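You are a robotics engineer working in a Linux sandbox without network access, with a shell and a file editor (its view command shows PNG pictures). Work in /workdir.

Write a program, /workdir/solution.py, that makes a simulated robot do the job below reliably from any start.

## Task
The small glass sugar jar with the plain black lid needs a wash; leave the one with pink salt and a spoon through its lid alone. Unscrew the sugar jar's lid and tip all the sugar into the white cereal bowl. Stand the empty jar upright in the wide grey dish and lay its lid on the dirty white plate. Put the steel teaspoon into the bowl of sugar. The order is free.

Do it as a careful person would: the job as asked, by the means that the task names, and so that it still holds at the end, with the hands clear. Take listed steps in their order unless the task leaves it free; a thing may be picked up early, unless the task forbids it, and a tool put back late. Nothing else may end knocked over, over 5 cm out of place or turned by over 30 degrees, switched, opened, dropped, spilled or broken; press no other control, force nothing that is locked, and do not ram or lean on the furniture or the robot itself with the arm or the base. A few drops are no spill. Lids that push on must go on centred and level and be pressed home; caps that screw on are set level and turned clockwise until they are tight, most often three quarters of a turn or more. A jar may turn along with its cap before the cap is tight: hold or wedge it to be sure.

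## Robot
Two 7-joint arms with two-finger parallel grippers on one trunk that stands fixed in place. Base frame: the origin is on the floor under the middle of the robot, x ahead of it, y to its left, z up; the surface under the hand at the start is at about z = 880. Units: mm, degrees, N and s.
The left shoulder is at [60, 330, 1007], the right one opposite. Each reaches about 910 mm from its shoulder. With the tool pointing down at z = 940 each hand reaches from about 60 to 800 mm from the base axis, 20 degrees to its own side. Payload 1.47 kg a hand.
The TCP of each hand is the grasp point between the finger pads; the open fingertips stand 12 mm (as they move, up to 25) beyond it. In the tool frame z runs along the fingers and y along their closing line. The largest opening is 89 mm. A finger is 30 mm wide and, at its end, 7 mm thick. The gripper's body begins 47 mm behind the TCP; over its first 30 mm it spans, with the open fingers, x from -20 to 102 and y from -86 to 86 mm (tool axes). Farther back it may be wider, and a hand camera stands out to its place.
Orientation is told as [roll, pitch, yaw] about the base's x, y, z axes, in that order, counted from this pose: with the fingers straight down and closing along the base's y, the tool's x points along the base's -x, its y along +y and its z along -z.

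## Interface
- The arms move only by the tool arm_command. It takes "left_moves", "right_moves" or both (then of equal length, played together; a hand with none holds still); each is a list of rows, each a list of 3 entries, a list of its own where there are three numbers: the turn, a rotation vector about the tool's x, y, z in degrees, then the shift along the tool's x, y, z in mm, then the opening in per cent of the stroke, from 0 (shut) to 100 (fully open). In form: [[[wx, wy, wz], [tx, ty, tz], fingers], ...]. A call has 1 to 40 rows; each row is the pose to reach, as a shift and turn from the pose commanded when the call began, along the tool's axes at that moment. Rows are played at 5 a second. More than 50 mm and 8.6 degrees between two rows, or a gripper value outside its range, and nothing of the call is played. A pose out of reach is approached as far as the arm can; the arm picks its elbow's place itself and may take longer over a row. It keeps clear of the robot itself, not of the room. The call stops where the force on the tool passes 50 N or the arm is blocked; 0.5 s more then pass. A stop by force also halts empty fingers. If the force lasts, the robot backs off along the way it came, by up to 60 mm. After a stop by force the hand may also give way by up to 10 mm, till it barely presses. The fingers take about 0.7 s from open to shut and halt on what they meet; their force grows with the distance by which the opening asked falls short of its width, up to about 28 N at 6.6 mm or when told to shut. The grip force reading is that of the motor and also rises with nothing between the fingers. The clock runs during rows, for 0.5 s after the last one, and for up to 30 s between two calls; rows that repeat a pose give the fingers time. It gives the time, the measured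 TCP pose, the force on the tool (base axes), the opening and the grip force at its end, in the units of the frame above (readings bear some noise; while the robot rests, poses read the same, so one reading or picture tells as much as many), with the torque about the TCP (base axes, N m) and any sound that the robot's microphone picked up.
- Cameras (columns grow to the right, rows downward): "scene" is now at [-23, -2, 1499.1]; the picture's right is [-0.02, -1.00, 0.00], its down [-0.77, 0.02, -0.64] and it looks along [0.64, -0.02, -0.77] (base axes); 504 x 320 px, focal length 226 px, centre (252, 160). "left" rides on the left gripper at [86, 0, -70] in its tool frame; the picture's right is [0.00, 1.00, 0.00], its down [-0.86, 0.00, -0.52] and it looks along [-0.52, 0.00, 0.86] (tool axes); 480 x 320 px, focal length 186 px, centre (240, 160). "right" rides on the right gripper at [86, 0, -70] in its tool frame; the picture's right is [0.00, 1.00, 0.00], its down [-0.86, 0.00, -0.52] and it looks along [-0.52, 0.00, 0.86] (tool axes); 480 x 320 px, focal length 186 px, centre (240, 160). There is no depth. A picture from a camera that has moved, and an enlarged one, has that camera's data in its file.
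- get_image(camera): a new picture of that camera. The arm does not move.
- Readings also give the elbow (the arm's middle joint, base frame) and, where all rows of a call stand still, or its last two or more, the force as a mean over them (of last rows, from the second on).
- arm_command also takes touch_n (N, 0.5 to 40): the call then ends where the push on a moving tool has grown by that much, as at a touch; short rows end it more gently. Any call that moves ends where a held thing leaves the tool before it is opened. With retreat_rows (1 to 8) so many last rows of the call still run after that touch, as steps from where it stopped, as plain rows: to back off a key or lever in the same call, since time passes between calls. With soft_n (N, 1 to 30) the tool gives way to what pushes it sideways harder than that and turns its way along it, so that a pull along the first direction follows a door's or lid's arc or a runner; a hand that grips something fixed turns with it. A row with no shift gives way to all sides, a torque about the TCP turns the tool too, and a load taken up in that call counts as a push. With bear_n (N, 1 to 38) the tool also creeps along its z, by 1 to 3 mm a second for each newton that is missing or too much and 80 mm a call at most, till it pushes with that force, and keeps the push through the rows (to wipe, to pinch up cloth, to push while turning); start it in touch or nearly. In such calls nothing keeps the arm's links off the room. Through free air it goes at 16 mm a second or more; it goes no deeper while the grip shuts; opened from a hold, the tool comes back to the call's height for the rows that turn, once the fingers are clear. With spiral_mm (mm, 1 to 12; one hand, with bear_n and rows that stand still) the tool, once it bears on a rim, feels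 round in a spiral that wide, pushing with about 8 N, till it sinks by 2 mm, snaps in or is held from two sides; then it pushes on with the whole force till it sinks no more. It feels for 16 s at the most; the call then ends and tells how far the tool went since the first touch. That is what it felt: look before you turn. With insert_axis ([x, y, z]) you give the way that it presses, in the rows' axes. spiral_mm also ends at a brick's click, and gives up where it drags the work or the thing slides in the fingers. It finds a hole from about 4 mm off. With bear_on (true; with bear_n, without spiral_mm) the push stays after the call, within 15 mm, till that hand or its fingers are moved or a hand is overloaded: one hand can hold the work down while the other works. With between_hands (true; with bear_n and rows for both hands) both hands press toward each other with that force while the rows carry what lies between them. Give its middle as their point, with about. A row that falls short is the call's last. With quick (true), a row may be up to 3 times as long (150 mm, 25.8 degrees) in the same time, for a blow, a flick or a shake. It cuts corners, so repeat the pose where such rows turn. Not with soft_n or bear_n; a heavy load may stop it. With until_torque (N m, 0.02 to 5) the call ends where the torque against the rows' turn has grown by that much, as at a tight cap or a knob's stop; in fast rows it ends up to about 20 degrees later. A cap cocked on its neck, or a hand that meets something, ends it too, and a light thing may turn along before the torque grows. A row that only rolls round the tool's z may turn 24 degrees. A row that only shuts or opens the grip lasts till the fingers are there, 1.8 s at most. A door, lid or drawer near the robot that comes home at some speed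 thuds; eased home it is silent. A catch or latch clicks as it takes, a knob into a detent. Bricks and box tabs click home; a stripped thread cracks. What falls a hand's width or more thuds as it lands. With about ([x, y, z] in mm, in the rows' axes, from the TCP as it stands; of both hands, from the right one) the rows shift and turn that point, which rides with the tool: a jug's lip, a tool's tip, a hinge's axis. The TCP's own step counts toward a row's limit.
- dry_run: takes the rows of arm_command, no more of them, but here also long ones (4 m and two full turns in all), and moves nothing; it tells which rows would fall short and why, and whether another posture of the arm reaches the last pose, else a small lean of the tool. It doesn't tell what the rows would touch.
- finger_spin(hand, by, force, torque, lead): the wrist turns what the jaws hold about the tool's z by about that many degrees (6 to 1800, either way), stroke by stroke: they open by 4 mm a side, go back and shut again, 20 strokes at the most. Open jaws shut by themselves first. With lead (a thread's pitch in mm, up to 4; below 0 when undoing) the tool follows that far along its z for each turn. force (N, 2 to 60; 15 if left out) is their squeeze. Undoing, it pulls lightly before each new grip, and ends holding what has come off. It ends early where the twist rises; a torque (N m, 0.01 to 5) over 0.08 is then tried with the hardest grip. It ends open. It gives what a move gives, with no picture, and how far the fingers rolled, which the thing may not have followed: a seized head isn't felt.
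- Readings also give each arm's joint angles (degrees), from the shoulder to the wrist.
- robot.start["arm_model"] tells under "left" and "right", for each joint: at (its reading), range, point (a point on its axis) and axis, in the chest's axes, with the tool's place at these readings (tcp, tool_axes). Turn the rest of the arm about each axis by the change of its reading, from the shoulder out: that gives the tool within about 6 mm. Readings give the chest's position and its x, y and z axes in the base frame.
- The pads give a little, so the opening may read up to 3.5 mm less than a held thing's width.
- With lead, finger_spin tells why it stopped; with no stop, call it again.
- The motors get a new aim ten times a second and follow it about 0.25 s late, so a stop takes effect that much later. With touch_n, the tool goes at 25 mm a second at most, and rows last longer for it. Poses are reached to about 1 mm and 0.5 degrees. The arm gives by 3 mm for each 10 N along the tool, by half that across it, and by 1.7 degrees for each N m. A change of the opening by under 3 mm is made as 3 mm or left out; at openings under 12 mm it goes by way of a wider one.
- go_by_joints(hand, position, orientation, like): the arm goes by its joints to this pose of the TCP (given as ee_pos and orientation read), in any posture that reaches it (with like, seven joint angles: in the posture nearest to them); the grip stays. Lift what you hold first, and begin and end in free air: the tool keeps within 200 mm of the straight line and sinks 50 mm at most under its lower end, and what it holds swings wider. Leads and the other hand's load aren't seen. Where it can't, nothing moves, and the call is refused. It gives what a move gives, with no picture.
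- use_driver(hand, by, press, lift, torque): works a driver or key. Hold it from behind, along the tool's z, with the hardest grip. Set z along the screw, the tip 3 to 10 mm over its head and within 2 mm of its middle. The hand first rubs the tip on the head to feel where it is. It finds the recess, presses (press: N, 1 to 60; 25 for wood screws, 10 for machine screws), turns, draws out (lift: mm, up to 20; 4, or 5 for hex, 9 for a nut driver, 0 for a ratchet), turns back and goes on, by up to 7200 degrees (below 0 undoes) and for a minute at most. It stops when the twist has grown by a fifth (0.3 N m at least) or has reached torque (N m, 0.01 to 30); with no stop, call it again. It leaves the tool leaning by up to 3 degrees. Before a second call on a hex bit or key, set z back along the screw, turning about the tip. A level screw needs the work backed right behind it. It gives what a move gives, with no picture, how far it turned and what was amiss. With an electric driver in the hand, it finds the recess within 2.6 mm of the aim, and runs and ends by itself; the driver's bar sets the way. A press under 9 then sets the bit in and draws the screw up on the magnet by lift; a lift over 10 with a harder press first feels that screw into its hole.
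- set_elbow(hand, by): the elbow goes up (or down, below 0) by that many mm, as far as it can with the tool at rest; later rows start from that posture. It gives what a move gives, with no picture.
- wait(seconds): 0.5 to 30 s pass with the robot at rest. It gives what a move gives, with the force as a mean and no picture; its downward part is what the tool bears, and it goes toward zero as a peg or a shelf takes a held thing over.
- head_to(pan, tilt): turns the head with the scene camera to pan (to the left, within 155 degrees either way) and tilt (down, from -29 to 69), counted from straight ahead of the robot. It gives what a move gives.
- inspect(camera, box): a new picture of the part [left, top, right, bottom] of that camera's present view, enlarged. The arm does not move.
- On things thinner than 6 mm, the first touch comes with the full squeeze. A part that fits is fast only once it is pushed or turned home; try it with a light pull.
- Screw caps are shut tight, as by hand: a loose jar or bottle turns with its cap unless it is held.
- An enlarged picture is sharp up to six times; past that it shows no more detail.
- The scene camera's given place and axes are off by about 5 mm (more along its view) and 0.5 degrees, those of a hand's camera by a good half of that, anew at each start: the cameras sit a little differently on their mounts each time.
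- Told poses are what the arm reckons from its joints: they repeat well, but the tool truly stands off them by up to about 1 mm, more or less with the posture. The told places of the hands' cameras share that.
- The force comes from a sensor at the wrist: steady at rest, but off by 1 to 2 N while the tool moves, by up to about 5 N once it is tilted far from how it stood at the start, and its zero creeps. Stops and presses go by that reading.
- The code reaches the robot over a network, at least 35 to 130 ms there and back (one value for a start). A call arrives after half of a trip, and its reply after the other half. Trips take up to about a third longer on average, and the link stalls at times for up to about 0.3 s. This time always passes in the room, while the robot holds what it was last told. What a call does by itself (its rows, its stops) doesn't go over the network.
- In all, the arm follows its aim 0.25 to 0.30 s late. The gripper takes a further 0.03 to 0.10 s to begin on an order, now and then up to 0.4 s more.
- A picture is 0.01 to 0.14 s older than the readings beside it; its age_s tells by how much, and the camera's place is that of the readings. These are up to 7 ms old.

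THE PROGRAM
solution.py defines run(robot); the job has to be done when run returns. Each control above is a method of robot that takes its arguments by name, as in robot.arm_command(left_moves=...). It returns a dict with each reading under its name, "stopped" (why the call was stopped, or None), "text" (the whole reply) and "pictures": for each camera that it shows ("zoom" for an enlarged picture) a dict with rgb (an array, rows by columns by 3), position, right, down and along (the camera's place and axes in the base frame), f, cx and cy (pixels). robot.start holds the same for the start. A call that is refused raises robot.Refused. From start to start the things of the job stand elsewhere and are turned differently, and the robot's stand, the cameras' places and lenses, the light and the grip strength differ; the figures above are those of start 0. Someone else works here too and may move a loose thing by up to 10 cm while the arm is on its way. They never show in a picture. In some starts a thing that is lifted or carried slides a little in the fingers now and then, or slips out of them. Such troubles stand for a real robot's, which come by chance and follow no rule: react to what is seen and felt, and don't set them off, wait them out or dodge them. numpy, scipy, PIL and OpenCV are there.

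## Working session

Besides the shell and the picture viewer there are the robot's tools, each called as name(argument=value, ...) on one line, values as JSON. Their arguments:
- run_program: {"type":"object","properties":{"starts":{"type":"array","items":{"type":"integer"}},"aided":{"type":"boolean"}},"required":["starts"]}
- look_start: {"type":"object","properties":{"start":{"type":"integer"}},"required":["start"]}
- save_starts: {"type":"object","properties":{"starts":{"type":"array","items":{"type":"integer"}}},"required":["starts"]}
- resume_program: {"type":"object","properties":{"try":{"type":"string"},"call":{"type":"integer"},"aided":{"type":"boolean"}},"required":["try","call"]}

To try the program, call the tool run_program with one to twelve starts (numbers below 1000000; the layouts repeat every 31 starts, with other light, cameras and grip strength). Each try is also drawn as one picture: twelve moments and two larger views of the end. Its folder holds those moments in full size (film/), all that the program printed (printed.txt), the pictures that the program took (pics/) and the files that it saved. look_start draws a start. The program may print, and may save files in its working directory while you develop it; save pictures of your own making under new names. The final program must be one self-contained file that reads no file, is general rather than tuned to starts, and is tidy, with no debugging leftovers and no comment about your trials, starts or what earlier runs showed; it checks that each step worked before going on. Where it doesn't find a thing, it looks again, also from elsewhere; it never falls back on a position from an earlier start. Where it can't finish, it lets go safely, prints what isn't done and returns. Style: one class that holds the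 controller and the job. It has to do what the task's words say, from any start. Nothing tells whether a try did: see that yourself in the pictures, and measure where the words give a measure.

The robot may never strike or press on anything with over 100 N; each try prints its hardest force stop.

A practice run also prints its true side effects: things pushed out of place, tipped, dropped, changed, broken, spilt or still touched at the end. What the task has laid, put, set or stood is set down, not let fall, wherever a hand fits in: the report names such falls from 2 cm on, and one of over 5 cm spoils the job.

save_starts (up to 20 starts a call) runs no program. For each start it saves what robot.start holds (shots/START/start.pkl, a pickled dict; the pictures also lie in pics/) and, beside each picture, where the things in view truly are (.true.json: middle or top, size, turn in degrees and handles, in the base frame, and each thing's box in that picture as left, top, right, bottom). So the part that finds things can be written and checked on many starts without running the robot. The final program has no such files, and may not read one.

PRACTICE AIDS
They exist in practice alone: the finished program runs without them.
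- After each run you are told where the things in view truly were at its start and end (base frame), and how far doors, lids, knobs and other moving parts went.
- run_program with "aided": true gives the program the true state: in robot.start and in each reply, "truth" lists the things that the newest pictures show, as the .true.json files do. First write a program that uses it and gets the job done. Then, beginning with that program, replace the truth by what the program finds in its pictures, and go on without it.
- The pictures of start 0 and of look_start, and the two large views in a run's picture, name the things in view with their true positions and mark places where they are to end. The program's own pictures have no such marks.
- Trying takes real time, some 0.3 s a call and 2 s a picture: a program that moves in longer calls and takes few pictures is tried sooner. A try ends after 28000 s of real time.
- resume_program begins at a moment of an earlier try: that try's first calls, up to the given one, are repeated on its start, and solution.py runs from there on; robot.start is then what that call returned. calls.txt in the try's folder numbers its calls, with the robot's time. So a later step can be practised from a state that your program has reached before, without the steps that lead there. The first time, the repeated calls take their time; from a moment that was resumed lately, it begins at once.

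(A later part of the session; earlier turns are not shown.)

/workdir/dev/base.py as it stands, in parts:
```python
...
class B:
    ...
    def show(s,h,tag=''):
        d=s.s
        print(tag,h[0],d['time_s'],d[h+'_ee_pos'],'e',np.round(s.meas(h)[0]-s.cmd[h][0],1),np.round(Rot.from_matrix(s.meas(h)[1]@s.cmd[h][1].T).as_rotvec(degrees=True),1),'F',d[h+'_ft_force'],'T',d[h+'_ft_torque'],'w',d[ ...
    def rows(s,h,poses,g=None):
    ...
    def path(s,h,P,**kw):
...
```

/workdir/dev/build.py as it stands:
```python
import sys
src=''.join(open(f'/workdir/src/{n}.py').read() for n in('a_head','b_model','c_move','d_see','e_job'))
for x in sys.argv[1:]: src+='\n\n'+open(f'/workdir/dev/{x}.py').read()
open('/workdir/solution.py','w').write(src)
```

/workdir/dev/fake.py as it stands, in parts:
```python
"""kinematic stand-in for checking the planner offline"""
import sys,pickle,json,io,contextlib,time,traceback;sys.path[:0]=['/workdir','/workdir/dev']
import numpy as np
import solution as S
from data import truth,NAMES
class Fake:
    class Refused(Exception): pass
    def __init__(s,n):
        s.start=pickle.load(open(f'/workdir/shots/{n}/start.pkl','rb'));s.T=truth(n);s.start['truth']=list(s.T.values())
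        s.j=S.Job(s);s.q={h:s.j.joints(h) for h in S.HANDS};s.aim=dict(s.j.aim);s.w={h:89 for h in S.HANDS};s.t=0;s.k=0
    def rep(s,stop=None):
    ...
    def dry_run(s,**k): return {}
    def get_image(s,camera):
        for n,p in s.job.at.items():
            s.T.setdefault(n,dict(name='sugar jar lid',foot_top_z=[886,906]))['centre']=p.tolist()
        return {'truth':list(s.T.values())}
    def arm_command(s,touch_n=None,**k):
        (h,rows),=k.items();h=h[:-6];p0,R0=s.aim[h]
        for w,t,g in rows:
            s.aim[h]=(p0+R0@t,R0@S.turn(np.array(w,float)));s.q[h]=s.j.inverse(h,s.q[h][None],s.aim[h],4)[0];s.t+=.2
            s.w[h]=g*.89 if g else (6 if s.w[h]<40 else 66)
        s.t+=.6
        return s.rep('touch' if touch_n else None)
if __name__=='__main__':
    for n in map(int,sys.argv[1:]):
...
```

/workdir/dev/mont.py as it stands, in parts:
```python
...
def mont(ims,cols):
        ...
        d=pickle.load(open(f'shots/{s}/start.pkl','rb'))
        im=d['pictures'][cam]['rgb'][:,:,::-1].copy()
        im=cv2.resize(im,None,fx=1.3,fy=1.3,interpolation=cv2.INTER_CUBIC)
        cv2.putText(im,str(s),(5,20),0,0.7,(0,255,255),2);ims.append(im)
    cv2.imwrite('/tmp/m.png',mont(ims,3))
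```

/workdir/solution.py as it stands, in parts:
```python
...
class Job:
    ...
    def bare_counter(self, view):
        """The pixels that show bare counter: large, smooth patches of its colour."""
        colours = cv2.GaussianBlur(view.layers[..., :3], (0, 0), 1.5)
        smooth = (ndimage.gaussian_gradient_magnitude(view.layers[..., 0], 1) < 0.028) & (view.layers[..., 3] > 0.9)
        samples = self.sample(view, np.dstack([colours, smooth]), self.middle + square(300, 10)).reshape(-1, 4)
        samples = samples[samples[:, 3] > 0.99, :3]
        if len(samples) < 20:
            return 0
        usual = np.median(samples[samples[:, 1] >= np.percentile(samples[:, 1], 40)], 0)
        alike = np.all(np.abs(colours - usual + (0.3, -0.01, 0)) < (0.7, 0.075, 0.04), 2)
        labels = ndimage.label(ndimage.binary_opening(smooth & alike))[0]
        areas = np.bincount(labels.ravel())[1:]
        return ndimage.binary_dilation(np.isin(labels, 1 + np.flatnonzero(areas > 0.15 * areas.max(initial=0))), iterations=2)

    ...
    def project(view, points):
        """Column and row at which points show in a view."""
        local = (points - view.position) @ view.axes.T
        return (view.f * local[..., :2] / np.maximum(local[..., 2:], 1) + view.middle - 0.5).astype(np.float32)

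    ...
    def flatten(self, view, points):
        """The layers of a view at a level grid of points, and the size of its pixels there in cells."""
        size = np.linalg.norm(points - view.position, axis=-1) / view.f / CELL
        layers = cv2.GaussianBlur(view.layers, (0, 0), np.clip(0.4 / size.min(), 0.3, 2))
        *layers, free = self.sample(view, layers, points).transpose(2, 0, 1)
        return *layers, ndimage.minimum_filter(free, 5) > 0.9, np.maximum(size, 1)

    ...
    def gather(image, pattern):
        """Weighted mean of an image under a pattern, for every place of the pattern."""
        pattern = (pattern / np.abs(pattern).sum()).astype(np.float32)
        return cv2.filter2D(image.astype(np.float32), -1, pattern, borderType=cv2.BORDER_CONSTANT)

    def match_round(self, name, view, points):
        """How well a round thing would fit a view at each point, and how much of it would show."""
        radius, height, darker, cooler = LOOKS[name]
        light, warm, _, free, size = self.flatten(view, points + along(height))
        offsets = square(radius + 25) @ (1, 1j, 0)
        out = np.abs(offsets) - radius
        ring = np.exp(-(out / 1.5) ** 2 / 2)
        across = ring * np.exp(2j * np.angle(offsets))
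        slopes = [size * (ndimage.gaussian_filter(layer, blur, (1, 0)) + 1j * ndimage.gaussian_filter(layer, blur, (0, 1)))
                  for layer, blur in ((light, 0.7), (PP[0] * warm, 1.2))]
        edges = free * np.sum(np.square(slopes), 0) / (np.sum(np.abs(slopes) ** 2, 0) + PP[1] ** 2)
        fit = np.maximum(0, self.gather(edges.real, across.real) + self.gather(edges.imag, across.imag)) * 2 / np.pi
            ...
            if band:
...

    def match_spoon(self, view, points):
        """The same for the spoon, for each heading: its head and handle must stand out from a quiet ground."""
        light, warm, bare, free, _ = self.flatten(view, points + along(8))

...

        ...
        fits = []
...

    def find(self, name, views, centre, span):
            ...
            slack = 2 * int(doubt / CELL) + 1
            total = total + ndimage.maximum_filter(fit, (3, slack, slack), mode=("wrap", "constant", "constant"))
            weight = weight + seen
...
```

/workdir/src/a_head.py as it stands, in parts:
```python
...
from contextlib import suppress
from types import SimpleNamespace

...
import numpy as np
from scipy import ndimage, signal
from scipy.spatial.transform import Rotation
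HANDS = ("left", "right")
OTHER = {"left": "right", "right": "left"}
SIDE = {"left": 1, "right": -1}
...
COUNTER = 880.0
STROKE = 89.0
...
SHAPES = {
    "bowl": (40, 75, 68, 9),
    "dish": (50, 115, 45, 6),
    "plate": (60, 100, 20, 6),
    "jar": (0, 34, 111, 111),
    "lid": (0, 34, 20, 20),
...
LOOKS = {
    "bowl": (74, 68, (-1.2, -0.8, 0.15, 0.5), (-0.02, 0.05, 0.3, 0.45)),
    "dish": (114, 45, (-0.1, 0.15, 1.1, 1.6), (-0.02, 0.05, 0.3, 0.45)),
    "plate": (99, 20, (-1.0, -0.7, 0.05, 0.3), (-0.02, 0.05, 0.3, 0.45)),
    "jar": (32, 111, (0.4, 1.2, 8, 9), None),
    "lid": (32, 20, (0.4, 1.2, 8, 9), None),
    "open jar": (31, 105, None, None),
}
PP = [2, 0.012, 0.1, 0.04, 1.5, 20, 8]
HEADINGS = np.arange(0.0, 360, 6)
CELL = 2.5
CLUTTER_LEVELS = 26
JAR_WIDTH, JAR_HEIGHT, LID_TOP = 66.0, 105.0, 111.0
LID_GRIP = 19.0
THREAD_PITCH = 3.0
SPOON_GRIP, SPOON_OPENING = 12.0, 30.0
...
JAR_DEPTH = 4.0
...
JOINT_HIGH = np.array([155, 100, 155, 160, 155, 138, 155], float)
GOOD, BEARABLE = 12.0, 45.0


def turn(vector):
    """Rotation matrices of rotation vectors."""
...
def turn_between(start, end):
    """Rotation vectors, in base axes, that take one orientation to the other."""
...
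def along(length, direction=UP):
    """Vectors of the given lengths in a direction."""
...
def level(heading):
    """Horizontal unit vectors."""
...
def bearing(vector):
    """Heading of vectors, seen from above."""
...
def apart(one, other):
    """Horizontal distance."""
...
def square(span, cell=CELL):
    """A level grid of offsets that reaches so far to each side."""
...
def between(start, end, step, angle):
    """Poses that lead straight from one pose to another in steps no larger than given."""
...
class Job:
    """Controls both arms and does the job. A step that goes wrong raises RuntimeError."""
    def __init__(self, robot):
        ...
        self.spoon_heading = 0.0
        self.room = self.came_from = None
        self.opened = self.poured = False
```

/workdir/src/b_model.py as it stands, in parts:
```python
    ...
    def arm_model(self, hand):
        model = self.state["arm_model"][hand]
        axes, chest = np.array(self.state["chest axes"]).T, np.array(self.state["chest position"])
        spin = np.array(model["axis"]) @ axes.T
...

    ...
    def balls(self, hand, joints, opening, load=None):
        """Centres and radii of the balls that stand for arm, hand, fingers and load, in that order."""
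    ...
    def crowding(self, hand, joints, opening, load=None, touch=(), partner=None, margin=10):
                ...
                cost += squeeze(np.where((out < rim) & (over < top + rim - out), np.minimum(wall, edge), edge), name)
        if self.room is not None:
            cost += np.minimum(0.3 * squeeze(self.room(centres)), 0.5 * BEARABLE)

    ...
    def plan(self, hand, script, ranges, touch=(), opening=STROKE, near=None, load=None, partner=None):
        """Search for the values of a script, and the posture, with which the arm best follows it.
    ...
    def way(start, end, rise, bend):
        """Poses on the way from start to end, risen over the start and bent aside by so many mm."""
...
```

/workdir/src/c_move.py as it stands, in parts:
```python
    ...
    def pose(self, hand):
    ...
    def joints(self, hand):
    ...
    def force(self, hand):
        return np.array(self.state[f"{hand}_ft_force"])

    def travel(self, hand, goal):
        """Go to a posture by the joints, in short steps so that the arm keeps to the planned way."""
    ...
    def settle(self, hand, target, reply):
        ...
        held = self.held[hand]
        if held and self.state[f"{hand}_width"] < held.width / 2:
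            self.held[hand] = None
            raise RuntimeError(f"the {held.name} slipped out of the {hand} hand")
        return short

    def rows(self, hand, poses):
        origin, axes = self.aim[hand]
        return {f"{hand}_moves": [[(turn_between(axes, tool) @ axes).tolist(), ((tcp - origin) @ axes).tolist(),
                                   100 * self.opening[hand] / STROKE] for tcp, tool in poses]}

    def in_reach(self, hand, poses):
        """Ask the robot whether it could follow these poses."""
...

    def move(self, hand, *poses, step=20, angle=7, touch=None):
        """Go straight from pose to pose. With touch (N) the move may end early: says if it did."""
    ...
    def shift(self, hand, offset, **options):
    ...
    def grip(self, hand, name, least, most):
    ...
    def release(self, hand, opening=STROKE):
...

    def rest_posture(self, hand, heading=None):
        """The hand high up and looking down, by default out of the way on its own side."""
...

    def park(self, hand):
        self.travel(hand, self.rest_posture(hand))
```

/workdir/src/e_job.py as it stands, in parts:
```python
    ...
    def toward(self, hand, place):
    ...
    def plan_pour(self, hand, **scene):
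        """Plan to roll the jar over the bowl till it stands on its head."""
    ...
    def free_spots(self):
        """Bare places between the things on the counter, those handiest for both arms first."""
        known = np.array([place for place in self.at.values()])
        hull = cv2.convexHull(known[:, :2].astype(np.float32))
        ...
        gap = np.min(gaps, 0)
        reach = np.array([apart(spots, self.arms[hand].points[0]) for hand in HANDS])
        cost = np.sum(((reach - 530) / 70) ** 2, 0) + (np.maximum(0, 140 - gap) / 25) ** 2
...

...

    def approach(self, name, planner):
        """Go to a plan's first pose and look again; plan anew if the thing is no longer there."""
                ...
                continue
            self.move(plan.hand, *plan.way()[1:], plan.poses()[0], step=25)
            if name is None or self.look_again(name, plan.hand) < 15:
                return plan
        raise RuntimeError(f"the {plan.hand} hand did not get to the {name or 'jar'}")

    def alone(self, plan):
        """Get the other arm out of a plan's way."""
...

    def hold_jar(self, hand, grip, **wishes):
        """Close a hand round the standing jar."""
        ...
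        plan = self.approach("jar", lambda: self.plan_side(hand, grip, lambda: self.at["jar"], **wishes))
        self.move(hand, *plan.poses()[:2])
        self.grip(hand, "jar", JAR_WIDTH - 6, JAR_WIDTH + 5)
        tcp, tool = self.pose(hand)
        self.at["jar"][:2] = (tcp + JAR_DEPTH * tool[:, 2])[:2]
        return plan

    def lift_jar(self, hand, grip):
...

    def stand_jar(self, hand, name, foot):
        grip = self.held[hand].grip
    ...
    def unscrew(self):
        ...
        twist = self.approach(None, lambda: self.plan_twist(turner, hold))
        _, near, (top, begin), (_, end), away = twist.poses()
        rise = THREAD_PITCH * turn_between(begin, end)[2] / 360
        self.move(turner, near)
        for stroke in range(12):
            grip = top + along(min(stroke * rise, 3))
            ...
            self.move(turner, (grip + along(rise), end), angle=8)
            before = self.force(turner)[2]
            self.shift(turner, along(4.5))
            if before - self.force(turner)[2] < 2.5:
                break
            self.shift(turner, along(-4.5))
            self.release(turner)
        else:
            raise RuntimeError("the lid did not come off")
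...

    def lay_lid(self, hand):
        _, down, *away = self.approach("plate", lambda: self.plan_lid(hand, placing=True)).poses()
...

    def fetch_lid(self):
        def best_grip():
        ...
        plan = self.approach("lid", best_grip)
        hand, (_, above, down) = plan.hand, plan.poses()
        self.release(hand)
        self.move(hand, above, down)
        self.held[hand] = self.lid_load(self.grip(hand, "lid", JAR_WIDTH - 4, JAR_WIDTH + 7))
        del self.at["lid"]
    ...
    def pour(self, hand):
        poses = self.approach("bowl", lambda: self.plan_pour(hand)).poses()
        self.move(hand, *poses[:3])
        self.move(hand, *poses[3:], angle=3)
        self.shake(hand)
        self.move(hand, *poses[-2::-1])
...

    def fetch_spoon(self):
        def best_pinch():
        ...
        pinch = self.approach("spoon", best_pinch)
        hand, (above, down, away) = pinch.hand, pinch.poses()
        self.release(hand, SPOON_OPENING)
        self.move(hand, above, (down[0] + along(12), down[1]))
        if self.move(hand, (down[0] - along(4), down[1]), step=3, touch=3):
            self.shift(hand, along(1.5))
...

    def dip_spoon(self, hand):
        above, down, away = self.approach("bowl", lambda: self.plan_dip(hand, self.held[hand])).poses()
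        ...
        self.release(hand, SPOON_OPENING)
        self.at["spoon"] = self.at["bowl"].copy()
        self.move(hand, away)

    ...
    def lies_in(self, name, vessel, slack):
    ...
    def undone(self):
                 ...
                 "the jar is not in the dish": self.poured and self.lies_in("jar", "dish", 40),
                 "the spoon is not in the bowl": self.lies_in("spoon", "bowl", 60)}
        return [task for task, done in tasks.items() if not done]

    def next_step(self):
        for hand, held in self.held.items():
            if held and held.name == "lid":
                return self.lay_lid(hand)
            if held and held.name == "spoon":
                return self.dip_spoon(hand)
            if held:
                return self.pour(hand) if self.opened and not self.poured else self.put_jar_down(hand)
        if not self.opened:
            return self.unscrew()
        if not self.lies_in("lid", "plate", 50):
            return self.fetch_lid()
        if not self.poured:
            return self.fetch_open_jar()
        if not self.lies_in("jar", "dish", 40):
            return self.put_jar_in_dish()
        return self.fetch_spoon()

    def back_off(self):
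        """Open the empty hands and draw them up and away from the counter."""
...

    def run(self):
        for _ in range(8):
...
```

```bash
cd /workdir && cat > src/d_see.py <<'E'

    # ------------------------------------------------------------------ seeing

    def view(self, picture, camera):
        """A picture as layers: lightness, warmth, bare counter and freedom from the robot's own parts."""
        position, axes = np.array(picture["position"]), np.array([picture[key] for key in ("right", "down", "along")])
        red, green, blue = np.log(picture["rgb"].astype(np.float32) + 8).transpose(2, 0, 1)
        rows, columns = np.mgrid[2:red.shape[0]:4, 2:red.shape[1]:4]
        rays = np.dstack([columns - picture["cx"], rows - picture["cy"], np.full(rows.shape, picture["f"])]) @ axes
        rays /= np.linalg.norm(rays, axis=2, keepdims=True)
        free = np.ones(rows.shape, bool)
        for hand in HANDS:
            centres, radii = self.balls(hand, self.joints(hand), self.state[f"{hand}_width"], self.held[hand])
            offsets = centres[0] - position
            slack = np.sum(offsets ** 2, 1) - (radii + (1 if hand == camera else 10)) ** 2
            free &= ~np.any(rays @ offsets[slack > 400].T > np.sqrt(slack[slack > 400]), 2)
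        free = cv2.resize(free.astype(np.float32), red.shape[::-1])
        colours = np.dstack([(red + green + blue) / 3, (red + green) / 2 - blue, red - green])
        view = SimpleNamespace(position=position, axes=axes, f=picture["f"], middle=(picture["cx"], picture["cy"]))
        view.layers = np.dstack([colours[..., :2], self.bare_counter(view, colours, free), free])
        return view

    def snap(self, camera, around=None):
        """A new view from a camera, enlarged on what lies around a place if one is given."""
        view = self.view(self.robot.get_image(camera=camera)["pictures"][camera], camera)
        if around is not None:
            corners = np.clip(self.project(view, around + square(300, 100)).reshape(-1, 2), 0, view.layers.shape[1::-1])
            if np.ptp(corners, axis=0).min() > 40:
                box = [int(edge) for edge in (*corners.min(0), *corners.max(0))]
                view = self.view(self.robot.inspect(camera=camera, box=box)["pictures"]["zoom"], camera)
        return view

    @staticmethod
    def project(view, points):
        """Column and row at which points show in a view."""
        local = (points - view.position) @ view.axes.T
        return (view.f * local[..., :2] / np.maximum(local[..., 2:], 1) + view.middle - 0.5).astype(np.float32)

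    def sample(self, view, layers, points):
        return cv2.remap(layers.astype(np.float32), self.project(view, points), None, cv2.INTER_LINEAR)

    def flatten(self, view, points):
        """The layers of a view at a level grid of points, and the size of its pixels there in cells."""
        size = np.linalg.norm(points - view.position, axis=-1) / view.f / CELL
        layers = cv2.GaussianBlur(view.layers, (0, 0), np.clip(0.4 / size.min(), 0.3, 2))
        *layers, free = self.sample(view, layers, points).transpose(2, 0, 1)
        return *layers, ndimage.minimum_filter(free, 5) > 0.95, np.maximum(size, 1)

    def bare_counter(self, view, colours, free):
        """The pixels that show bare counter: large, smooth patches of its colour."""
        smooth = (ndimage.gaussian_gradient_magnitude(colours[..., 0], 1) < 0.028) & (free > 0.9)
        colours = cv2.GaussianBlur(colours, (0, 0), 1.5)
        samples = self.sample(view, np.dstack([colours, smooth]), self.middle + square(300, 10)).reshape(-1, 4)
        samples = samples[samples[:, 3] > 0.99, :3]
        if len(samples) < 20:
            return np.zeros_like(smooth)
        usual = np.median(samples[samples[:, 1] >= np.percentile(samples[:, 1], 40)], 0)
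        alike = np.all(np.abs(colours - usual + (0.3, -0.01, 0)) < (0.7, 0.075, 0.04), 2)
        labels = ndimage.label(ndimage.binary_opening(smooth & alike))[0]
        areas = np.bincount(labels.ravel())[1:]
        large = np.isin(labels, 1 + np.flatnonzero(areas > 0.15 * areas.max(initial=0)))
        return ndimage.binary_dilation(large, iterations=2)

    def map_clutter(self, views):
        """Carve away the space through which bare counter is seen; what stays on the counter is clutter."""
        grid, heights = self.middle + square(800, 10), np.arange(0.0, CLUTTER_HEIGHT, 10)
        votes = np.array([sum(self.sample(view, view.layers[..., 2], grid + along(height)) > 0.5 for view in views)
                          for height in heights])
        sure = cv2.findNonZero(np.uint8(ndimage.binary_opening(votes[0] > 1, iterations=2)))
        if sure is None:
            raise RuntimeError("the counter was not found")
        counter = cv2.fillConvexPoly(np.zeros(grid.shape[:2], np.uint8), cv2.convexHull(sure), 1)
        taken = (votes[0] == 0) & (np.maximum.accumulate(counter) > 0)
        for name, place in self.at.items():
            taken &= apart(grid, place) > SHAPES[name][1] + 25
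        steady = 50 * (ndimage.maximum_filter(ndimage.distance_transform_edt(taken), 5) - 0.9)
        self.clutter = np.minimum.accumulate(votes == 0) & taken & (heights[:, None, None] < steady)
        self.spots = grid[(ndimage.distance_transform_edt(counter) > 7) & ~taken]
        self.clear_away()

    def clear_away(self):
        """Take the spoon, once found, out of the clutter, and measure the room that is left."""
        if "spoon" in self.at:
            offsets = (self.middle + square(800, 10) - self.at["spoon"]) @ turn(along(self.spoon_heading))
            self.clutter &= np.any(np.abs(offsets[..., :2]) > (80, 30), 2)
        self.gaps = 10 * ndimage.distance_transform_edt(np.pad(~self.clutter, ((0, 25), (0, 0), (0, 0)), constant_values=True))

    def room(self, points):
        """Distance from points to the clutter; till that is mapped, it may stand anywhere."""
        if self.clutter is None:
            return points[..., 2] - COUNTER - CLUTTER_HEIGHT
        cells = (points - self.middle + (800, 800, 0)) / 10
        return ndimage.map_coordinates(self.gaps, np.moveaxis(cells, -1, 0)[[2, 0, 1]], order=1, mode="nearest")

    @staticmethod
    def gather(image, pattern):
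        """Weighted mean of an image under a pattern, for every place of the pattern."""
        pattern = (pattern / np.abs(pattern).sum()).astype(np.float32)
        return cv2.filter2D(image.astype(np.float32), -1, pattern, borderType=cv2.BORDER_CONSTANT)

    def match_round(self, name, view, points):
        """How well a round thing would fit a view at each point, and how much of it would show."""
        radius, height, darker, cooler = LOOKS[name]
        light, warm, _, free, size = self.flatten(view, points + along(height))
        offsets = square(radius + 25) @ (1, 1j, 0)
        out = np.abs(offsets) - radius
        ring = np.exp(-(out / 1.5) ** 2 / 2)
        across = ring * np.exp(2j * np.angle(offsets))
        slopes = [size * (ndimage.gaussian_filter(layer, blur, (1, 0)) + 1j * ndimage.gaussian_filter(layer, blur, (0, 1)))
                  for layer, blur in ((light, 0.7), (2 * warm, 1.2))]
        edges = free * np.sum(np.square(slopes), 0) / (np.sum(np.abs(slopes) ** 2, 0) + 0.012 ** 2)
        fit = np.maximum(0, self.gather(edges.real, across.real) + self.gather(edges.imag, across.imag)) * 2 / np.pi
        for layer, band in ((light, darker), (warm, cooler)):
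            if band and free.any():
                layer = free * (layer - np.median(layer[free]))
                outside, inside = (self.gather(layer, zone) / (self.gather(free, zone) + 0.01)
                                   for zone in ((out > 5) & (out < 22), (out < -4) & (out > -35)))
                fit *= np.interp(outside - inside, band, (0, 1, 1, 0))
        return fit[None], self.gather(free, ring)

    def match_spoon(self, view, points):
        """The same for the spoon, for each heading: its head and handle must stand out from a quiet ground."""
        light, warm, bare, free, _ = self.flatten(view, points + along(8))

        def stand_out(layer, unit):
            usual = np.median(layer[free]) if free.any() else 0
            coded = np.clip(128 + free * (layer - usual) * 8 / unit, 0, 255).astype(np.uint8)
            return (coded.astype(float) - cv2.medianBlur(coded, 25)) / 8

        odd = stand_out(light, 0.1) ** 2 + np.minimum(0, stand_out(cv2.GaussianBlur(warm, (0, 0), 1), 0.04)) ** 2
        odd = free * odd / (1 + odd)
        restless = odd + 0.3 * ~free
        fits = []
        for heading in HEADINGS:
            x, y, _ = (square(100) @ turn(along(heading))).transpose(2, 0, 1)
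            head = np.hypot((x - 47) / 1.5, y)
            handle = np.hypot(np.maximum(0, np.abs(x + 27) - 42), y)
            around = (head > 20) & (handle > 8)
            parts = [self.gather(odd, inner) - 1.5 * self.gather(restless, around & outer)
                     for inner, outer in ((head < 14, head < 30), (np.exp(-(handle / 3) ** 2), handle < 20))]
            fits.append(np.sqrt(np.prod(np.maximum(0, parts), 0)))
        disc = np.linalg.norm(square(60), axis=2) < 60
        seen = self.gather(free, disc)
        return 1.3 * np.array(fits) * np.minimum(seen, 2.5 * self.gather(bare, disc)), seen

    def find(self, name, views, centre, span):
        """The best fit for a thing within span of a place. The views may disagree as far as they are in doubt."""
        name = "open jar" if name == "jar" and self.opened else name
        points = centre + square(span + 25 + (LOOKS[name][0] if name in LOOKS else 70))
        total, shown, fits = 0.0, 0.0, []
        for view in views:
            fit, seen = self.match_spoon(view, points) if name == "spoon" else self.match_round(name, view, points)
            doubt = 2 + np.linalg.norm(view.position - centre) / 100
            slack = 2 * int(doubt / CELL) + 1
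            total = total + ndimage.maximum_filter(fit, (3, slack, slack), mode=("wrap", "constant", "constant"))
            shown = shown + seen
            fits.append((fit, doubt))
        score = np.max(total, 0) / (shown + 0.5) * (np.abs(points - centre).max(2) <= span)
        best = points.reshape(-1, 3)[score.argmax()]
        results, weights = [], []
        for fit, doubt in fits:
            fit = fit * (apart(points, best) < 1.5 * doubt + 3)
            index = fit.max((1, 2)).argmax()
            peak = np.maximum(0, fit[index] - 0.85 * fit.max()) + 1e-12 * (apart(points, best) < 1)
            results.append(np.r_[np.tensordot(peak, points, 2) / peak.sum(), level(HEADINGS[index]), doubt])
            weights.append(fit.max() ** 3 / doubt ** 2 + 1e-12)
        place, direction, (doubt,) = np.split(np.average(results, 0, weights), (3, 6))
        return SimpleNamespace(score=score.max(), place=place, heading=bearing(direction), doubt=doubt,
                               shown=shown[len(shown) // 2, len(shown) // 2], map=score, points=points)

    def believe(self, name, found):
        self.at[name] = found.place
        if name == "spoon":
            self.spoon_heading = found.heading

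    def look_again(self, name, cameras=CAMERAS):
        """Check on a thing that may have been moved, and say by how far."""
        found = self.find(name, [self.snap(camera) for camera in cameras], self.at[name], 125)
        if found.score < FOUND:
            if found.shown > 0.8:
                raise RuntimeError(f"the {name} is no longer where it was")
            return 0.0
        moved = apart(found.place, self.at[name])
        if moved > MOVED or found.doubt < 7:
            self.believe(name, found)
        return moved

    def survey(self):
        """Find the things that the next steps need, looking from more places while any is missing."""
        free = [hand for hand in HANDS if not self.held[hand]]
        for hand in free:
            self.park(hand)
        self.note(self.robot.head_to(pan=self.ahead, tilt=48))
        names = ["bowl", "dish", "plate", "jar"] + ["lid"] * self.opened + ["spoon"] * (self.poured and not self.dipped)
        missing = [name for name in names if name not in [held.name for held in self.held.values() if held]]
        views = [self.snap("scene", self.middle)] + [self.snap(hand) for hand in HANDS]
        for aside in (None, 20, -10, 45):
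            for hand in free if aside else ():
                self.travel(hand, self.overhead_posture(hand, aside))
                views.append(self.snap(hand))
                self.park(hand)
            if aside or self.clutter is not None:
                missing = [name for name in missing if not self.locate(name, views)]
            if not missing:
                break
        else:
            raise RuntimeError(f"the {missing[0]} was not found")
        if self.clutter is None:
            self.map_clutter(views + self.first_views + [self.snap("scene")])
        self.clear_away()

    def locate(self, name, views):
        """Search for a thing near where it last was, then anywhere."""
        areas = [(self.at[name], 125)] if name in self.at else []
        for centre, span in areas + [(self.middle, 420 if name == "spoon" else 620)]:
            found = self.find(name, views, centre, span)
            if found.score > FOUND + 0.05:
                self.believe(name, found)
                return True
        return False
E
python - <<'E'
import re
def sub(f,*pairs):
    s=open(f).read()
    for a,b in pairs:
        assert s.count(a)==1,(f,a,s.count(a))
        s=s.replace(a,b)
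    open(f,'w').write(s)
sub('/workdir/src/a_head.py',
("from scipy import ndimage, signal","from scipy import ndimage"),
("PP = [2, 0.012, 0.1, 0.04, 1.5, 20, 8]\n",""),
("CLUTTER_LEVELS = 26\n","FOUND, MOVED = 0.42, 15.0\nCLUTTER_HEIGHT = 260.0\n"),
('OTHER = {','CAMERAS = ("scene", *HANDS)\nOTHER = {'),
("        self.room = self.came_from = None\n        self.opened = self.poured = False\n",
"        self.clutter = self.gaps = self.spots = self.came_from = None\n        self.opened = self.poured = self.dipped = False\n        self.first_views = [self.view(picture, camera) for camera, picture in robot.start[\"pictures\"].items()]\n"))
sub('/workdir/src/b_model.py',
("        if self.room is not None:\n            cost += np.minimum(","        cost += np.minimum("))
sub('/workdir/src/c_move.py',
('''        origin, axes = self.aim[hand]
        return {f"{hand}_moves": [[(turn_between(axes, tool) @ axes).tolist(), ((tcp - origin) @ axes).tolist(),
                                   100 * self.opening[hand] / STROKE] for tcp, tool in poses]}
''','''        (origin, axes), last, rows = self.aim[hand], 0.0, []
        for tcp, tool in poses:
            spin = turn_between(axes, tool) @ axes
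            last = spin if np.linalg.norm(spin - last) < 180 else spin * (1 - 360 / np.linalg.norm(spin))
            rows.append([last.tolist(), ((tcp - origin) @ axes).tolist(), 100 * self.opening[hand] / STROKE])
        return {f"{hand}_moves": rows}
'''),
('''            self.held[hand] = None
            raise RuntimeError(f"the {held.name} slipped''','''            self.held[hand], self.at[held.name] = None, np.r_[tcp[:2], COUNTER]
            raise RuntimeError(f"the {held.name} slipped'''))
s=open('/workdir/src/c_move.py').read()
s=s[:s.index('    def rest_posture')]+'''    def park(self, hand):
        """Take a hand high up and out of the way on its own side, with its camera turned to the work."""
        self.travel(hand, np.array([-68 - 0.6 * SIDE[hand] * self.ahead, -15, 0, 92, 66, 128, -95]))

    def overhead_posture(self, hand, aside):
        """The hand high over the work and looking down, so many degrees toward its own side."""
        return np.array([-SIDE[hand] * self.toward(hand, self.middle) - aside, -35, 0, 108, 0, 57, 0])
'''
open('/workdir/src/c_move.py','w').write(s)
s=open('/workdir/src/e_job.py').read()
a=s.index('        known = np.array([place');b=s.index('        reach = np.array')
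s=s[:a]+'''        spots = self.spots
        gaps = [apart(spots, place) - SHAPES[name][1] for name, place in self.at.items() if name in SHAPES and name != "jar"]
        gap = np.min(gaps + [self.room(spots + along(10))], 0)
'''+s[b:]
a=s.index('    def run(self):')
s=s[:a]+'''    def let_go(self, hand):
        """Put down what a hand still holds, without doing more of the job."""
        if self.held[hand].name == "jar":
            return self.stand_jar(hand, None, (self.free_spots() + [self.came_from])[0].copy)
        self.shift(hand, along(COUNTER - self.aim[hand][0][2]), step=5, touch=3)
        self.release(hand, self.state[f"{hand}_width"] + 20)

    def run(self):
        for _ in range(ROUNDS):
            try:
                self.survey()
                if not self.undone():
                    return
                for _ in range(8):
                    step = self.next_step()
                    if step is None:
                        break
                    step()
            except RuntimeError as trouble:
                print(f"Trying again: {trouble}.")
                self.back_off()
        for hand in HANDS:
            with suppress(RuntimeError):
                if self.held[hand]:
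                    self.let_go(hand)
                self.back_off()
                self.park(hand)
        print(f"Not done: {', '.join(self.undone()) or 'the last check'}.")


def run(robot):
    Job(robot).run()
'''
a=s.index('    def next_step(self):');b=s.index('    def back_off')
s=s[:a]+'''    def next_step(self):
        """What to do next, or None if it is time to look round."""
        for hand, held in self.held.items():
            if held:
                with_jar = self.pour if self.opened and not self.poured else self.put_jar_down
                return partial({"lid": self.lay_lid, "spoon": self.dip_spoon, "jar": with_jar}[held.name], hand)
        if not self.opened:
            return self.unscrew
        if not self.lies_in("lid", "plate", 50):
            return self.fetch_lid
        if not self.poured:
            return self.fetch_open_jar
        if not self.lies_in("jar", "dish", 40):
            return self.put_jar_in_dish
        return self.fetch_spoon if "spoon" in self.at else None

'''+s[b:]
open('/workdir/src/e_job.py','w').write(s)
sub('/workdir/src/a_head.py',("from types import","from functools import partial\nfrom types import"),("GOOD, BEARABLE = 12.0, 45.0\n","GOOD, BEARABLE = 12.0, 45.0\nROUNDS = 12\n"))
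sub('/workdir/src/e_job.py',
('''            self.move(plan.hand, *plan.way()[1:], plan.poses()[0], step=25)
            if name is None or self.look_again(name, plan.hand) < 15:
                return plan
''','''            self.move(plan.hand, *(plan.way()[1:] or plan.poses()[:1]), step=25)
            if name is None or self.look_again(name) < MOVED:
                return plan
'''),
('''    def alone(self''','''    def close_in(self, name, plan, index, short=0.0):
        """Go to a plan's key pose, or so far short over it, in stages, keeping an eye on the thing."""
        for _ in range(6):
            tcp, tool = plan.poses()[index]
            stages = between(self.aim[plan.hand], (tcp + along(short), tool), 45, 30)
            self.move(plan.hand, stages[0])
            if self.look_again(name, [plan.hand]) > MOVED:
                raise RuntimeError(f"the {name} was moved")
            if len(stages) == 1:
                break
        return plan.poses()

    def alone(self'''),
('''        self.move(hand, *plan.poses()[:2])
        self.grip(hand, "jar", JAR_WIDTH - 6, JAR_WIDTH + 5)
        tcp, tool = self.pose(hand)
        self.at["jar"][:2] = (tcp + JAR_DEPTH * tool[:, 2])[:2]
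        return plan
''','''        self.move(hand, self.close_in("jar", plan, 1)[1])
        self.grip(hand, "jar", JAR_WIDTH - 6, JAR_WIDTH + 5)
        self.centre_jar(hand)
        return plan

    def centre_jar(self, hand):
        """The jar stands midway between the fingers that are shut on it."""
        tcp, tool = self.pose(hand)
        self.at["jar"][:2] += ((tcp - self.at["jar"]) @ tool[:, 1]) * tool[:2, 1]
'''),
('''        _, near, (top, begin), (_, end), away = twist.poses()
        rise = THREAD_PITCH * turn_between(begin, end)[2] / 360
        self.move(turner, near)
''','''        self.move(turner, twist.poses()[1])
        self.look_again("jar", [turner])
        self.centre_jar(holder)
        _, near, (top, begin), (_, end), away = twist.poses()
        rise = THREAD_PITCH * turn_between(begin, end)[2] / 360
        self.move(turner, near)
        at_rest = self.force(turner)[2]
'''),
('''            before = self.force(turner)[2]
            self.shift(turner, along(4.5))
            if before - self.force(turner)[2] < 2.5:
                break
            self.shift(turner, along(-4.5))
            self.release(turner)
''','''            if self.comes_off(turner, at_rest):
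                break
            self.release(turner)
'''),
('''    def lay_lid(self''','''    def comes_off(self, hand, at_rest):
        """Pull lightly at the lid, a little at a time; ease off again if it holds."""
        start = self.aim[hand]
        for _ in range(4):
            self.shift(hand, along(4))
            if at_rest - self.force(hand)[2] > 3:
                self.move(hand, start)
                return False
        return True

    def lay_lid(self'''),
('''        hand, (_, above, down) = plan.hand, plan.poses()
        self.release(hand)
        self.move(hand, above, down)
''','''        hand = plan.hand
        self.release(hand)
        _, above, down = self.close_in("lid", plan, 1)
        self.move(hand, above, down)
'''),
('''        poses = self.approach("bowl", lambda: self.plan_pour(hand)).poses()
        self.move(hand, *poses[:3])
        self.move(hand, *poses[3:], angle=3)
''','''        plan = self.approach("bowl", lambda: self.plan_pour(hand))
        poses = plan.poses()
        self.move(hand, *poses[:3])
        if self.look_again("bowl") > MOVED:
            return self.move(hand, *poses[1::-1])
        poses = plan.poses()
        self.move(hand, *poses[2:], angle=3)
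'''),
('''        hand, (above, down, away) = pinch.hand, pinch.poses()
        self.release(hand, SPOON_OPENING)
        self.move(hand, above, (down[0] + along(12), down[1]))
''','''        hand = pinch.hand
        self.release(hand, SPOON_OPENING)
        _, down, away = self.close_in("spoon", pinch, 1, short=18)
        self.move(hand, (down[0] + along(12), down[1]))
'''),
('''        self.at["spoon"] = self.at["bowl"].copy()
''','''        self.dipped = True
'''),
('self.lies_in("spoon", "bowl", 60)','self.dipped'))
E
cat > dev/aid.py <<'E'
import pickle
NAMES={'jar':'sugar jar','bowl':'cereal bowl','dish':'pasta bowl','plate':'lunch plate','spoon':'teaspoon','lid':'sugar jar lid'}
def _truth(s,d):
    tr=d.get('truth') or []
    T=s.__dict__.setdefault('T',{})
    for t in (tr['things'] if isinstance(tr,dict) else tr):
        o=T.get(t['name']);T[t['name']]=t
        n={v:k for k,v in NAMES.items()}.get(t['name'])
        if o and n and n in s.at and apart(np.array(o['centre']),np.array(t['centre']))>8 and apart(s.at[n],np.array(t['centre']))>12:
            P('!! MOVED',n,o['centre'],t['centre'],t.get('tilt'),'t',s.state['time_s'],'hand dist before',[round(np.linalg.norm(p-o['centre'])) for p in s.__dict__.get('lastp',[])],'after',[round(np.linalg.norm(s.pose(h)[0]-o['centre'])) for h in HANDS],[f.name for f in traceback.extract_stack()[-7:-2]])
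    s.lastp=[s.pose(h)[0] for h in HANDS]
    return T
_note0=Job.note
def note(s,d):
    _note0(s,d);_truth(s,d)
    for h in HANDS:
        if s.held[h] and 'time_s' in d and NAMES[s.held[h].name] in [t['name'] for t in d.get('truth') or []]:
            t=s.T[NAMES[s.held[h].name]];p,R=s.pose(h);P('        inhand',s.held[h].name,(np.array(t['centre'])-p)@R,t.get('tilt'),s.state[h+'_width'])
    return d
Job.note=note
_find=Job.find
def find(s,name,views,centre,span):
    f=_find(s,name,views,centre,span)
    if 'T' not in s.__dict__: _truth(s,s.robot.start)
    for r in REPLIES: _truth(s,r)
    REPLIES.clear()
    t=s.T.get(NAMES[name]);LOOKED[-1]['truth']=t
    if t:
        c=np.array(t['centre'],float);e=apart(f.place,c);dh=(f.heading-t['yaw']+180)%360-180 if name=='spoon' else 0
        bad=f.score<FOUND+.05 or e>12 or abs(dh)>10
        P('!! poor' if bad else '        true',name,'err',(f.place-c)[:2],dh,'score %.2f shown %.2f'%(f.score,f.shown),len(LOOKED)-1,LOOKED[-1]['where'])
        if bad and TRUST: f.place=np.r_[c[:2],f.place[2]];f.heading=t['yaw'];f.score=1
    return f
Job.find=find
TRUST=True
E
cat > dev/log.py <<'E'
import time,sys,traceback,pickle
_print=print
def print(*a):
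    if 'fake' in sys.argv[0]: _print(*a)
    else:
        with open('log.txt','a') as f: _print(*a,file=f)
def P(*a): print(*[np.round(x,1).tolist() if isinstance(x,(np.ndarray,float,np.floating)) else x for x in a])
def _wrap(name,after):
    f=getattr(Job,name)
    def g(s,*a,**k):
        t=time.process_time();r=f(s,*a,**k);after(s,r,time.process_time()-t,*a,**k);return r
    setattr(Job,name,g)
_wrap('plan',lambda s,r,t,*a,**k:P('      plan',a[1].__qualname__.split('.')[1],a[0],'cost',r.cost,r.values,r.keys[1].round().astype(int),'%.1fs'%t))
_wrap('route',lambda s,r,t,*a,**k:P('      route',a[0],len(r),[int(np.abs(x).max()) for x in np.diff([s.joints(a[0])]+r,axis=0)]))
def _sw(s,r,t,h,g):
    if not r: P('!! swing failed',h,s.joints(h),g,s.state.get('text','')[:0])
_wrap('swing',_sw)
def _mv(s,r,t,h,*a,**k):
    d=s.state;P('   ',d['time_s'],sys._getframe(2).f_code.co_name,h,d[h+'_ee_pos'],'F',d[h+'_ft_force'],'T',d[h+'_ft_torque'],'w',d[h+'_width'],d[h+'_grip_force'],'touch' if r is True else '')
_wrap('move',_mv);_wrap('fingers',_mv)
_wrap('in_reach',lambda s,r,t,h,p: r or P('!! dry run refused',h,s.state['time_s'],[v for k,v in s.robot.dry_run(**s.rows(h,p)).items() if 'short' in k]))
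_wrap('approach',lambda s,r,t,n,p:P('      use',f'{n}/{r.hand[0]}:{r.cost:.0f}',r.values,r.keys[1].round().astype(int)))
PICS=[];LOOKED=[];REPLIES=[]
def _vw(s,r,t,pic,cam):
    r.id=len(PICS);PICS.append(dict(pic={k:v for k,v in pic.items() if k!='rgb'},png=cv2.imencode('.png',pic['rgb'])[1],cam=cam,state={k:v for k,v in s.state.items() if k.startswith(('left','right','time'))},held={h:v and dict(vars(v)) for h,v in s.held.items()}))
_wrap('view',_vw)
def _fd(s,r,t,name,views,centre,span):
    where='/'.join(f.name for f in traceback.extract_stack() if f.name in('survey','close_in','approach','unscrew','pour','hold_jar','stand_jar','lay_lid','fetch_lid','fetch_spoon','dip_spoon'))
    LOOKED.append(dict(name=name,ids=[v.id for v in views],centre=np.array(centre),span=span,opened=s.opened,where=where,place=r.place,score=r.score,heading=r.heading,at={k:v.copy() for k,v in s.at.items()}))
    P('      find',len(LOOKED)-1,name,where,r.place,r.heading if name=='spoon' else '','score %.2f shown %.2f'%(r.score,r.shown),'off',apart(r.place,centre),'%.1fs'%t)
_wrap('find',_fd)
def _nt(s,r,t,d):
    if d.get('stopped') and 'as much as was asked' not in d['stopped']: P('!! stopped',s.state['time_s'],d['stopped'])
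    for k in d:
        if k not in s.robot.start and k not in('stopped','text','truth') and d[k] and 'mean force' not in k and 'allow' not in k and 'stopped' not in k: P('!! key',s.state['time_s'],k,d[k])
_wrap('note',_nt)
class Spy:
    def __init__(s,r): s.r=r;s.n=0;s.t=time.time()
    def __getattr__(s,k):
        v=getattr(s.r,k)
        if k in('start','Refused'): return v
        def f(**a):
            s.n+=1
            if s.n>1200 or time.time()-s.t>2400: raise SystemError('too long')
            d=v(**a)
            if k in('get_image','inspect'): REPLIES.append({'truth':d.get('truth')})
            return d
        return f
def run(robot):
    job=None
    try: job=Job(Spy(robot));job.run();P('Done',job.state['time_s'])
    except Exception as e:
        print(traceback.format_exc());print('!! CRASH',repr(e));_print('CRASH',repr(e))
    pickle.dump(dict(pics=PICS,looked=LOOKED,start={k:v for k,v in robot.start.items() if k!='pictures'},clutter=job and job.clutter is not None and job.clutter.sum(0).astype(np.uint8)),open('looks.pkl','wb'))
E
python - <<'E'
s=open('/workdir/dev/fake.py').read()
s=s.replace("import solution as S\n","import solution as S\nfrom types import SimpleNamespace as NS\n")
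a=s.index("    def get_image");b=s.index("    def arm_command")
s=s[:a]+"    def head_to(s,**k): return s.rep()\n"+s[b:]
s=s.replace("if __name__==",'''def snap(j,*a): return None
def find(j,name,views,centre,span):
    t=j.robot.T.get(name);p=j.at[name] if name in j.at else np.array(t['centre'][:2]+[880.])
    return NS(score=1,place=p.copy(),heading=t['yaw'] if t else 0,doubt=3,shown=1)
_mc=S.Job.map_clutter
def map_clutter(j,views):
    import glob,cv2
    fs=[f for f in sorted(glob.glob('/workdir/runs/*/looks.pkl')) if int(f.split('_start')[1].split('/')[0])%31==j.robot.n%31]
    if not fs: return _mc(j,j.first_views)
    from looks import load
    L=load(fs[-1]);ids=L.looked[0]['ids'];_mc(j,[L.view(i) for i in range(max(ids)+2)])
S.Job.snap=snap;S.Job.find=find;S.Job.map_clutter=map_clutter
if __name__==''').replace("s.start=pickle.load","s.n=n;s.start=pickle.load")
open('/workdir/dev/fake.py','w').write(s)
E
cat > dev/looks.py <<'E'
import sys,pickle,glob,time,re;sys.path[:0]=['/workdir','/workdir/dev']
import solution as S
from solution import *
from mont import mont
class load:
    def __init__(s,f):
        d=pickle.load(open(f if f.endswith('.pkl') else f'/workdir/runs/{f}/looks.pkl','rb'));s.__dict__.update(d);s.cache={};s.name=f.replace('/looks.pkl','').split('/')[-1]
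        s.job=S.Job(SimpleNamespace(start=dict(d['start'],pictures={})))
    def view(s,i):
        if i not in s.cache:
            p=s.pics[i];j=s.job;j.state.update(p['state']);j.held={h:v and SimpleNamespace(**v) for h,v in p['held'].items()}
            rgb=cv2.imdecode(p['png'],1);v=j.view(dict(p['pic'],rgb=rgb),p['cam']);v.rgb=rgb;v.cam=p['cam'];s.cache[i]=v
        return s.cache[i]
    def find(s,k):
        l=s.looked[k];V=[s.view(i) for i in l['ids']];s.job.opened=l['opened'];return s.job.find(l['name'],V,l['centre'],l['span'])
def overlay(v):
    im=v.rgb[:,:,::-1].copy();m=(v.layers[...,3]>.5).astype(np.uint8)
    cv2.drawContours(im,cv2.findContours(m,cv2.RETR_LIST,cv2.CHAIN_APPROX_NONE)[0],-1,(0,0,255),1);return im
def ring(im,j,v,name,p,col,heading=0):
    if name=='spoon': X=p+along(8)+along(np.linspace(-70,70,15),level(heading))
    else: X=p+along(LOOKS[name][1])+LOOKS[name][0]*level(np.arange(0,360,10.))
    for u in j.project(v,X):
        if abs(u).max()<5000: cv2.circle(im,tuple(int(x+.5) for x in u),1,col,-1)
if __name__=='__main__':  # looks.py cols run:k run:k ...
    ims=[]
    for a in sys.argv[2:]:
        r,k=a.split(':');L=load(r);l=L.looked[int(k)];f=L.find(int(k));n='open jar' if l['name']=='jar' and l['opened'] else l['name']
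        for i in l['ids']:
            v=L.view(i);im=overlay(v);ring(im,L.job,v,n,f.place,(0,255,0),f.heading)
            if l.get('truth'): ring(im,L.job,v,n,np.r_[l['truth']['centre'][:2],f.place[2]],(255,0,255),l['truth']['yaw'])
            cv2.putText(im,f'{a} {n} {f.score:.2f}',(3,14),0,.5,(0,255,255));ims.append(im)
    cv2.imwrite('/tmp/m.png',mont(ims,int(sys.argv[1])))
E
python dev/build.py log && cd /tmp && (timeout 250 python /workdir/dev/fake.py 0 5 27 & timeout 250 python /workdir/dev/fake.py 3 12 20; wait)
```

```text
0 cpu 28 t 166  jar/r:4 None/l:3 plate/l:0 jar/r:1 bowl/r:4 dish/r:2 spoon/r:3 bowl/r:1
3 cpu 33 t 190  jar/l:2 None/l:1 jar/r:1 None/l:3 plate/l:0 jar/r:1 bowl/r:4 dish/r:1 spoon/r:3 bowl/r:0
5 cpu 24 t 169  jar/r:1 None/l:3 plate/l:0 jar/r:1 bowl/r:5 dish/r:2 spoon/r:3 bowl/r:2
12 cpu 30 t 188  jar/r:2 None/r:1 jar/r:1 None/l:3 plate/l:0 jar/r:1 bowl/r:4 dish/r:1 spoon/r:2 bowl/r:1
27 cpu 24 t 172  jar/r:1 None/l:2 plate/l:0 jar/l:1 bowl/l:3 dish/l:1 spoon/l:2 bowl/l:0
20 cpu 34 t 188  jar/l:2 None/l:2 jar/r:1 None/l:2 plate/l:1 jar/r:1 bowl/r:4 dish/r:2 spoon/r:3 bowl/r:3
```

```bash
cd /workdir && python dev/build.py log aid
```

```text
(no output)
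```

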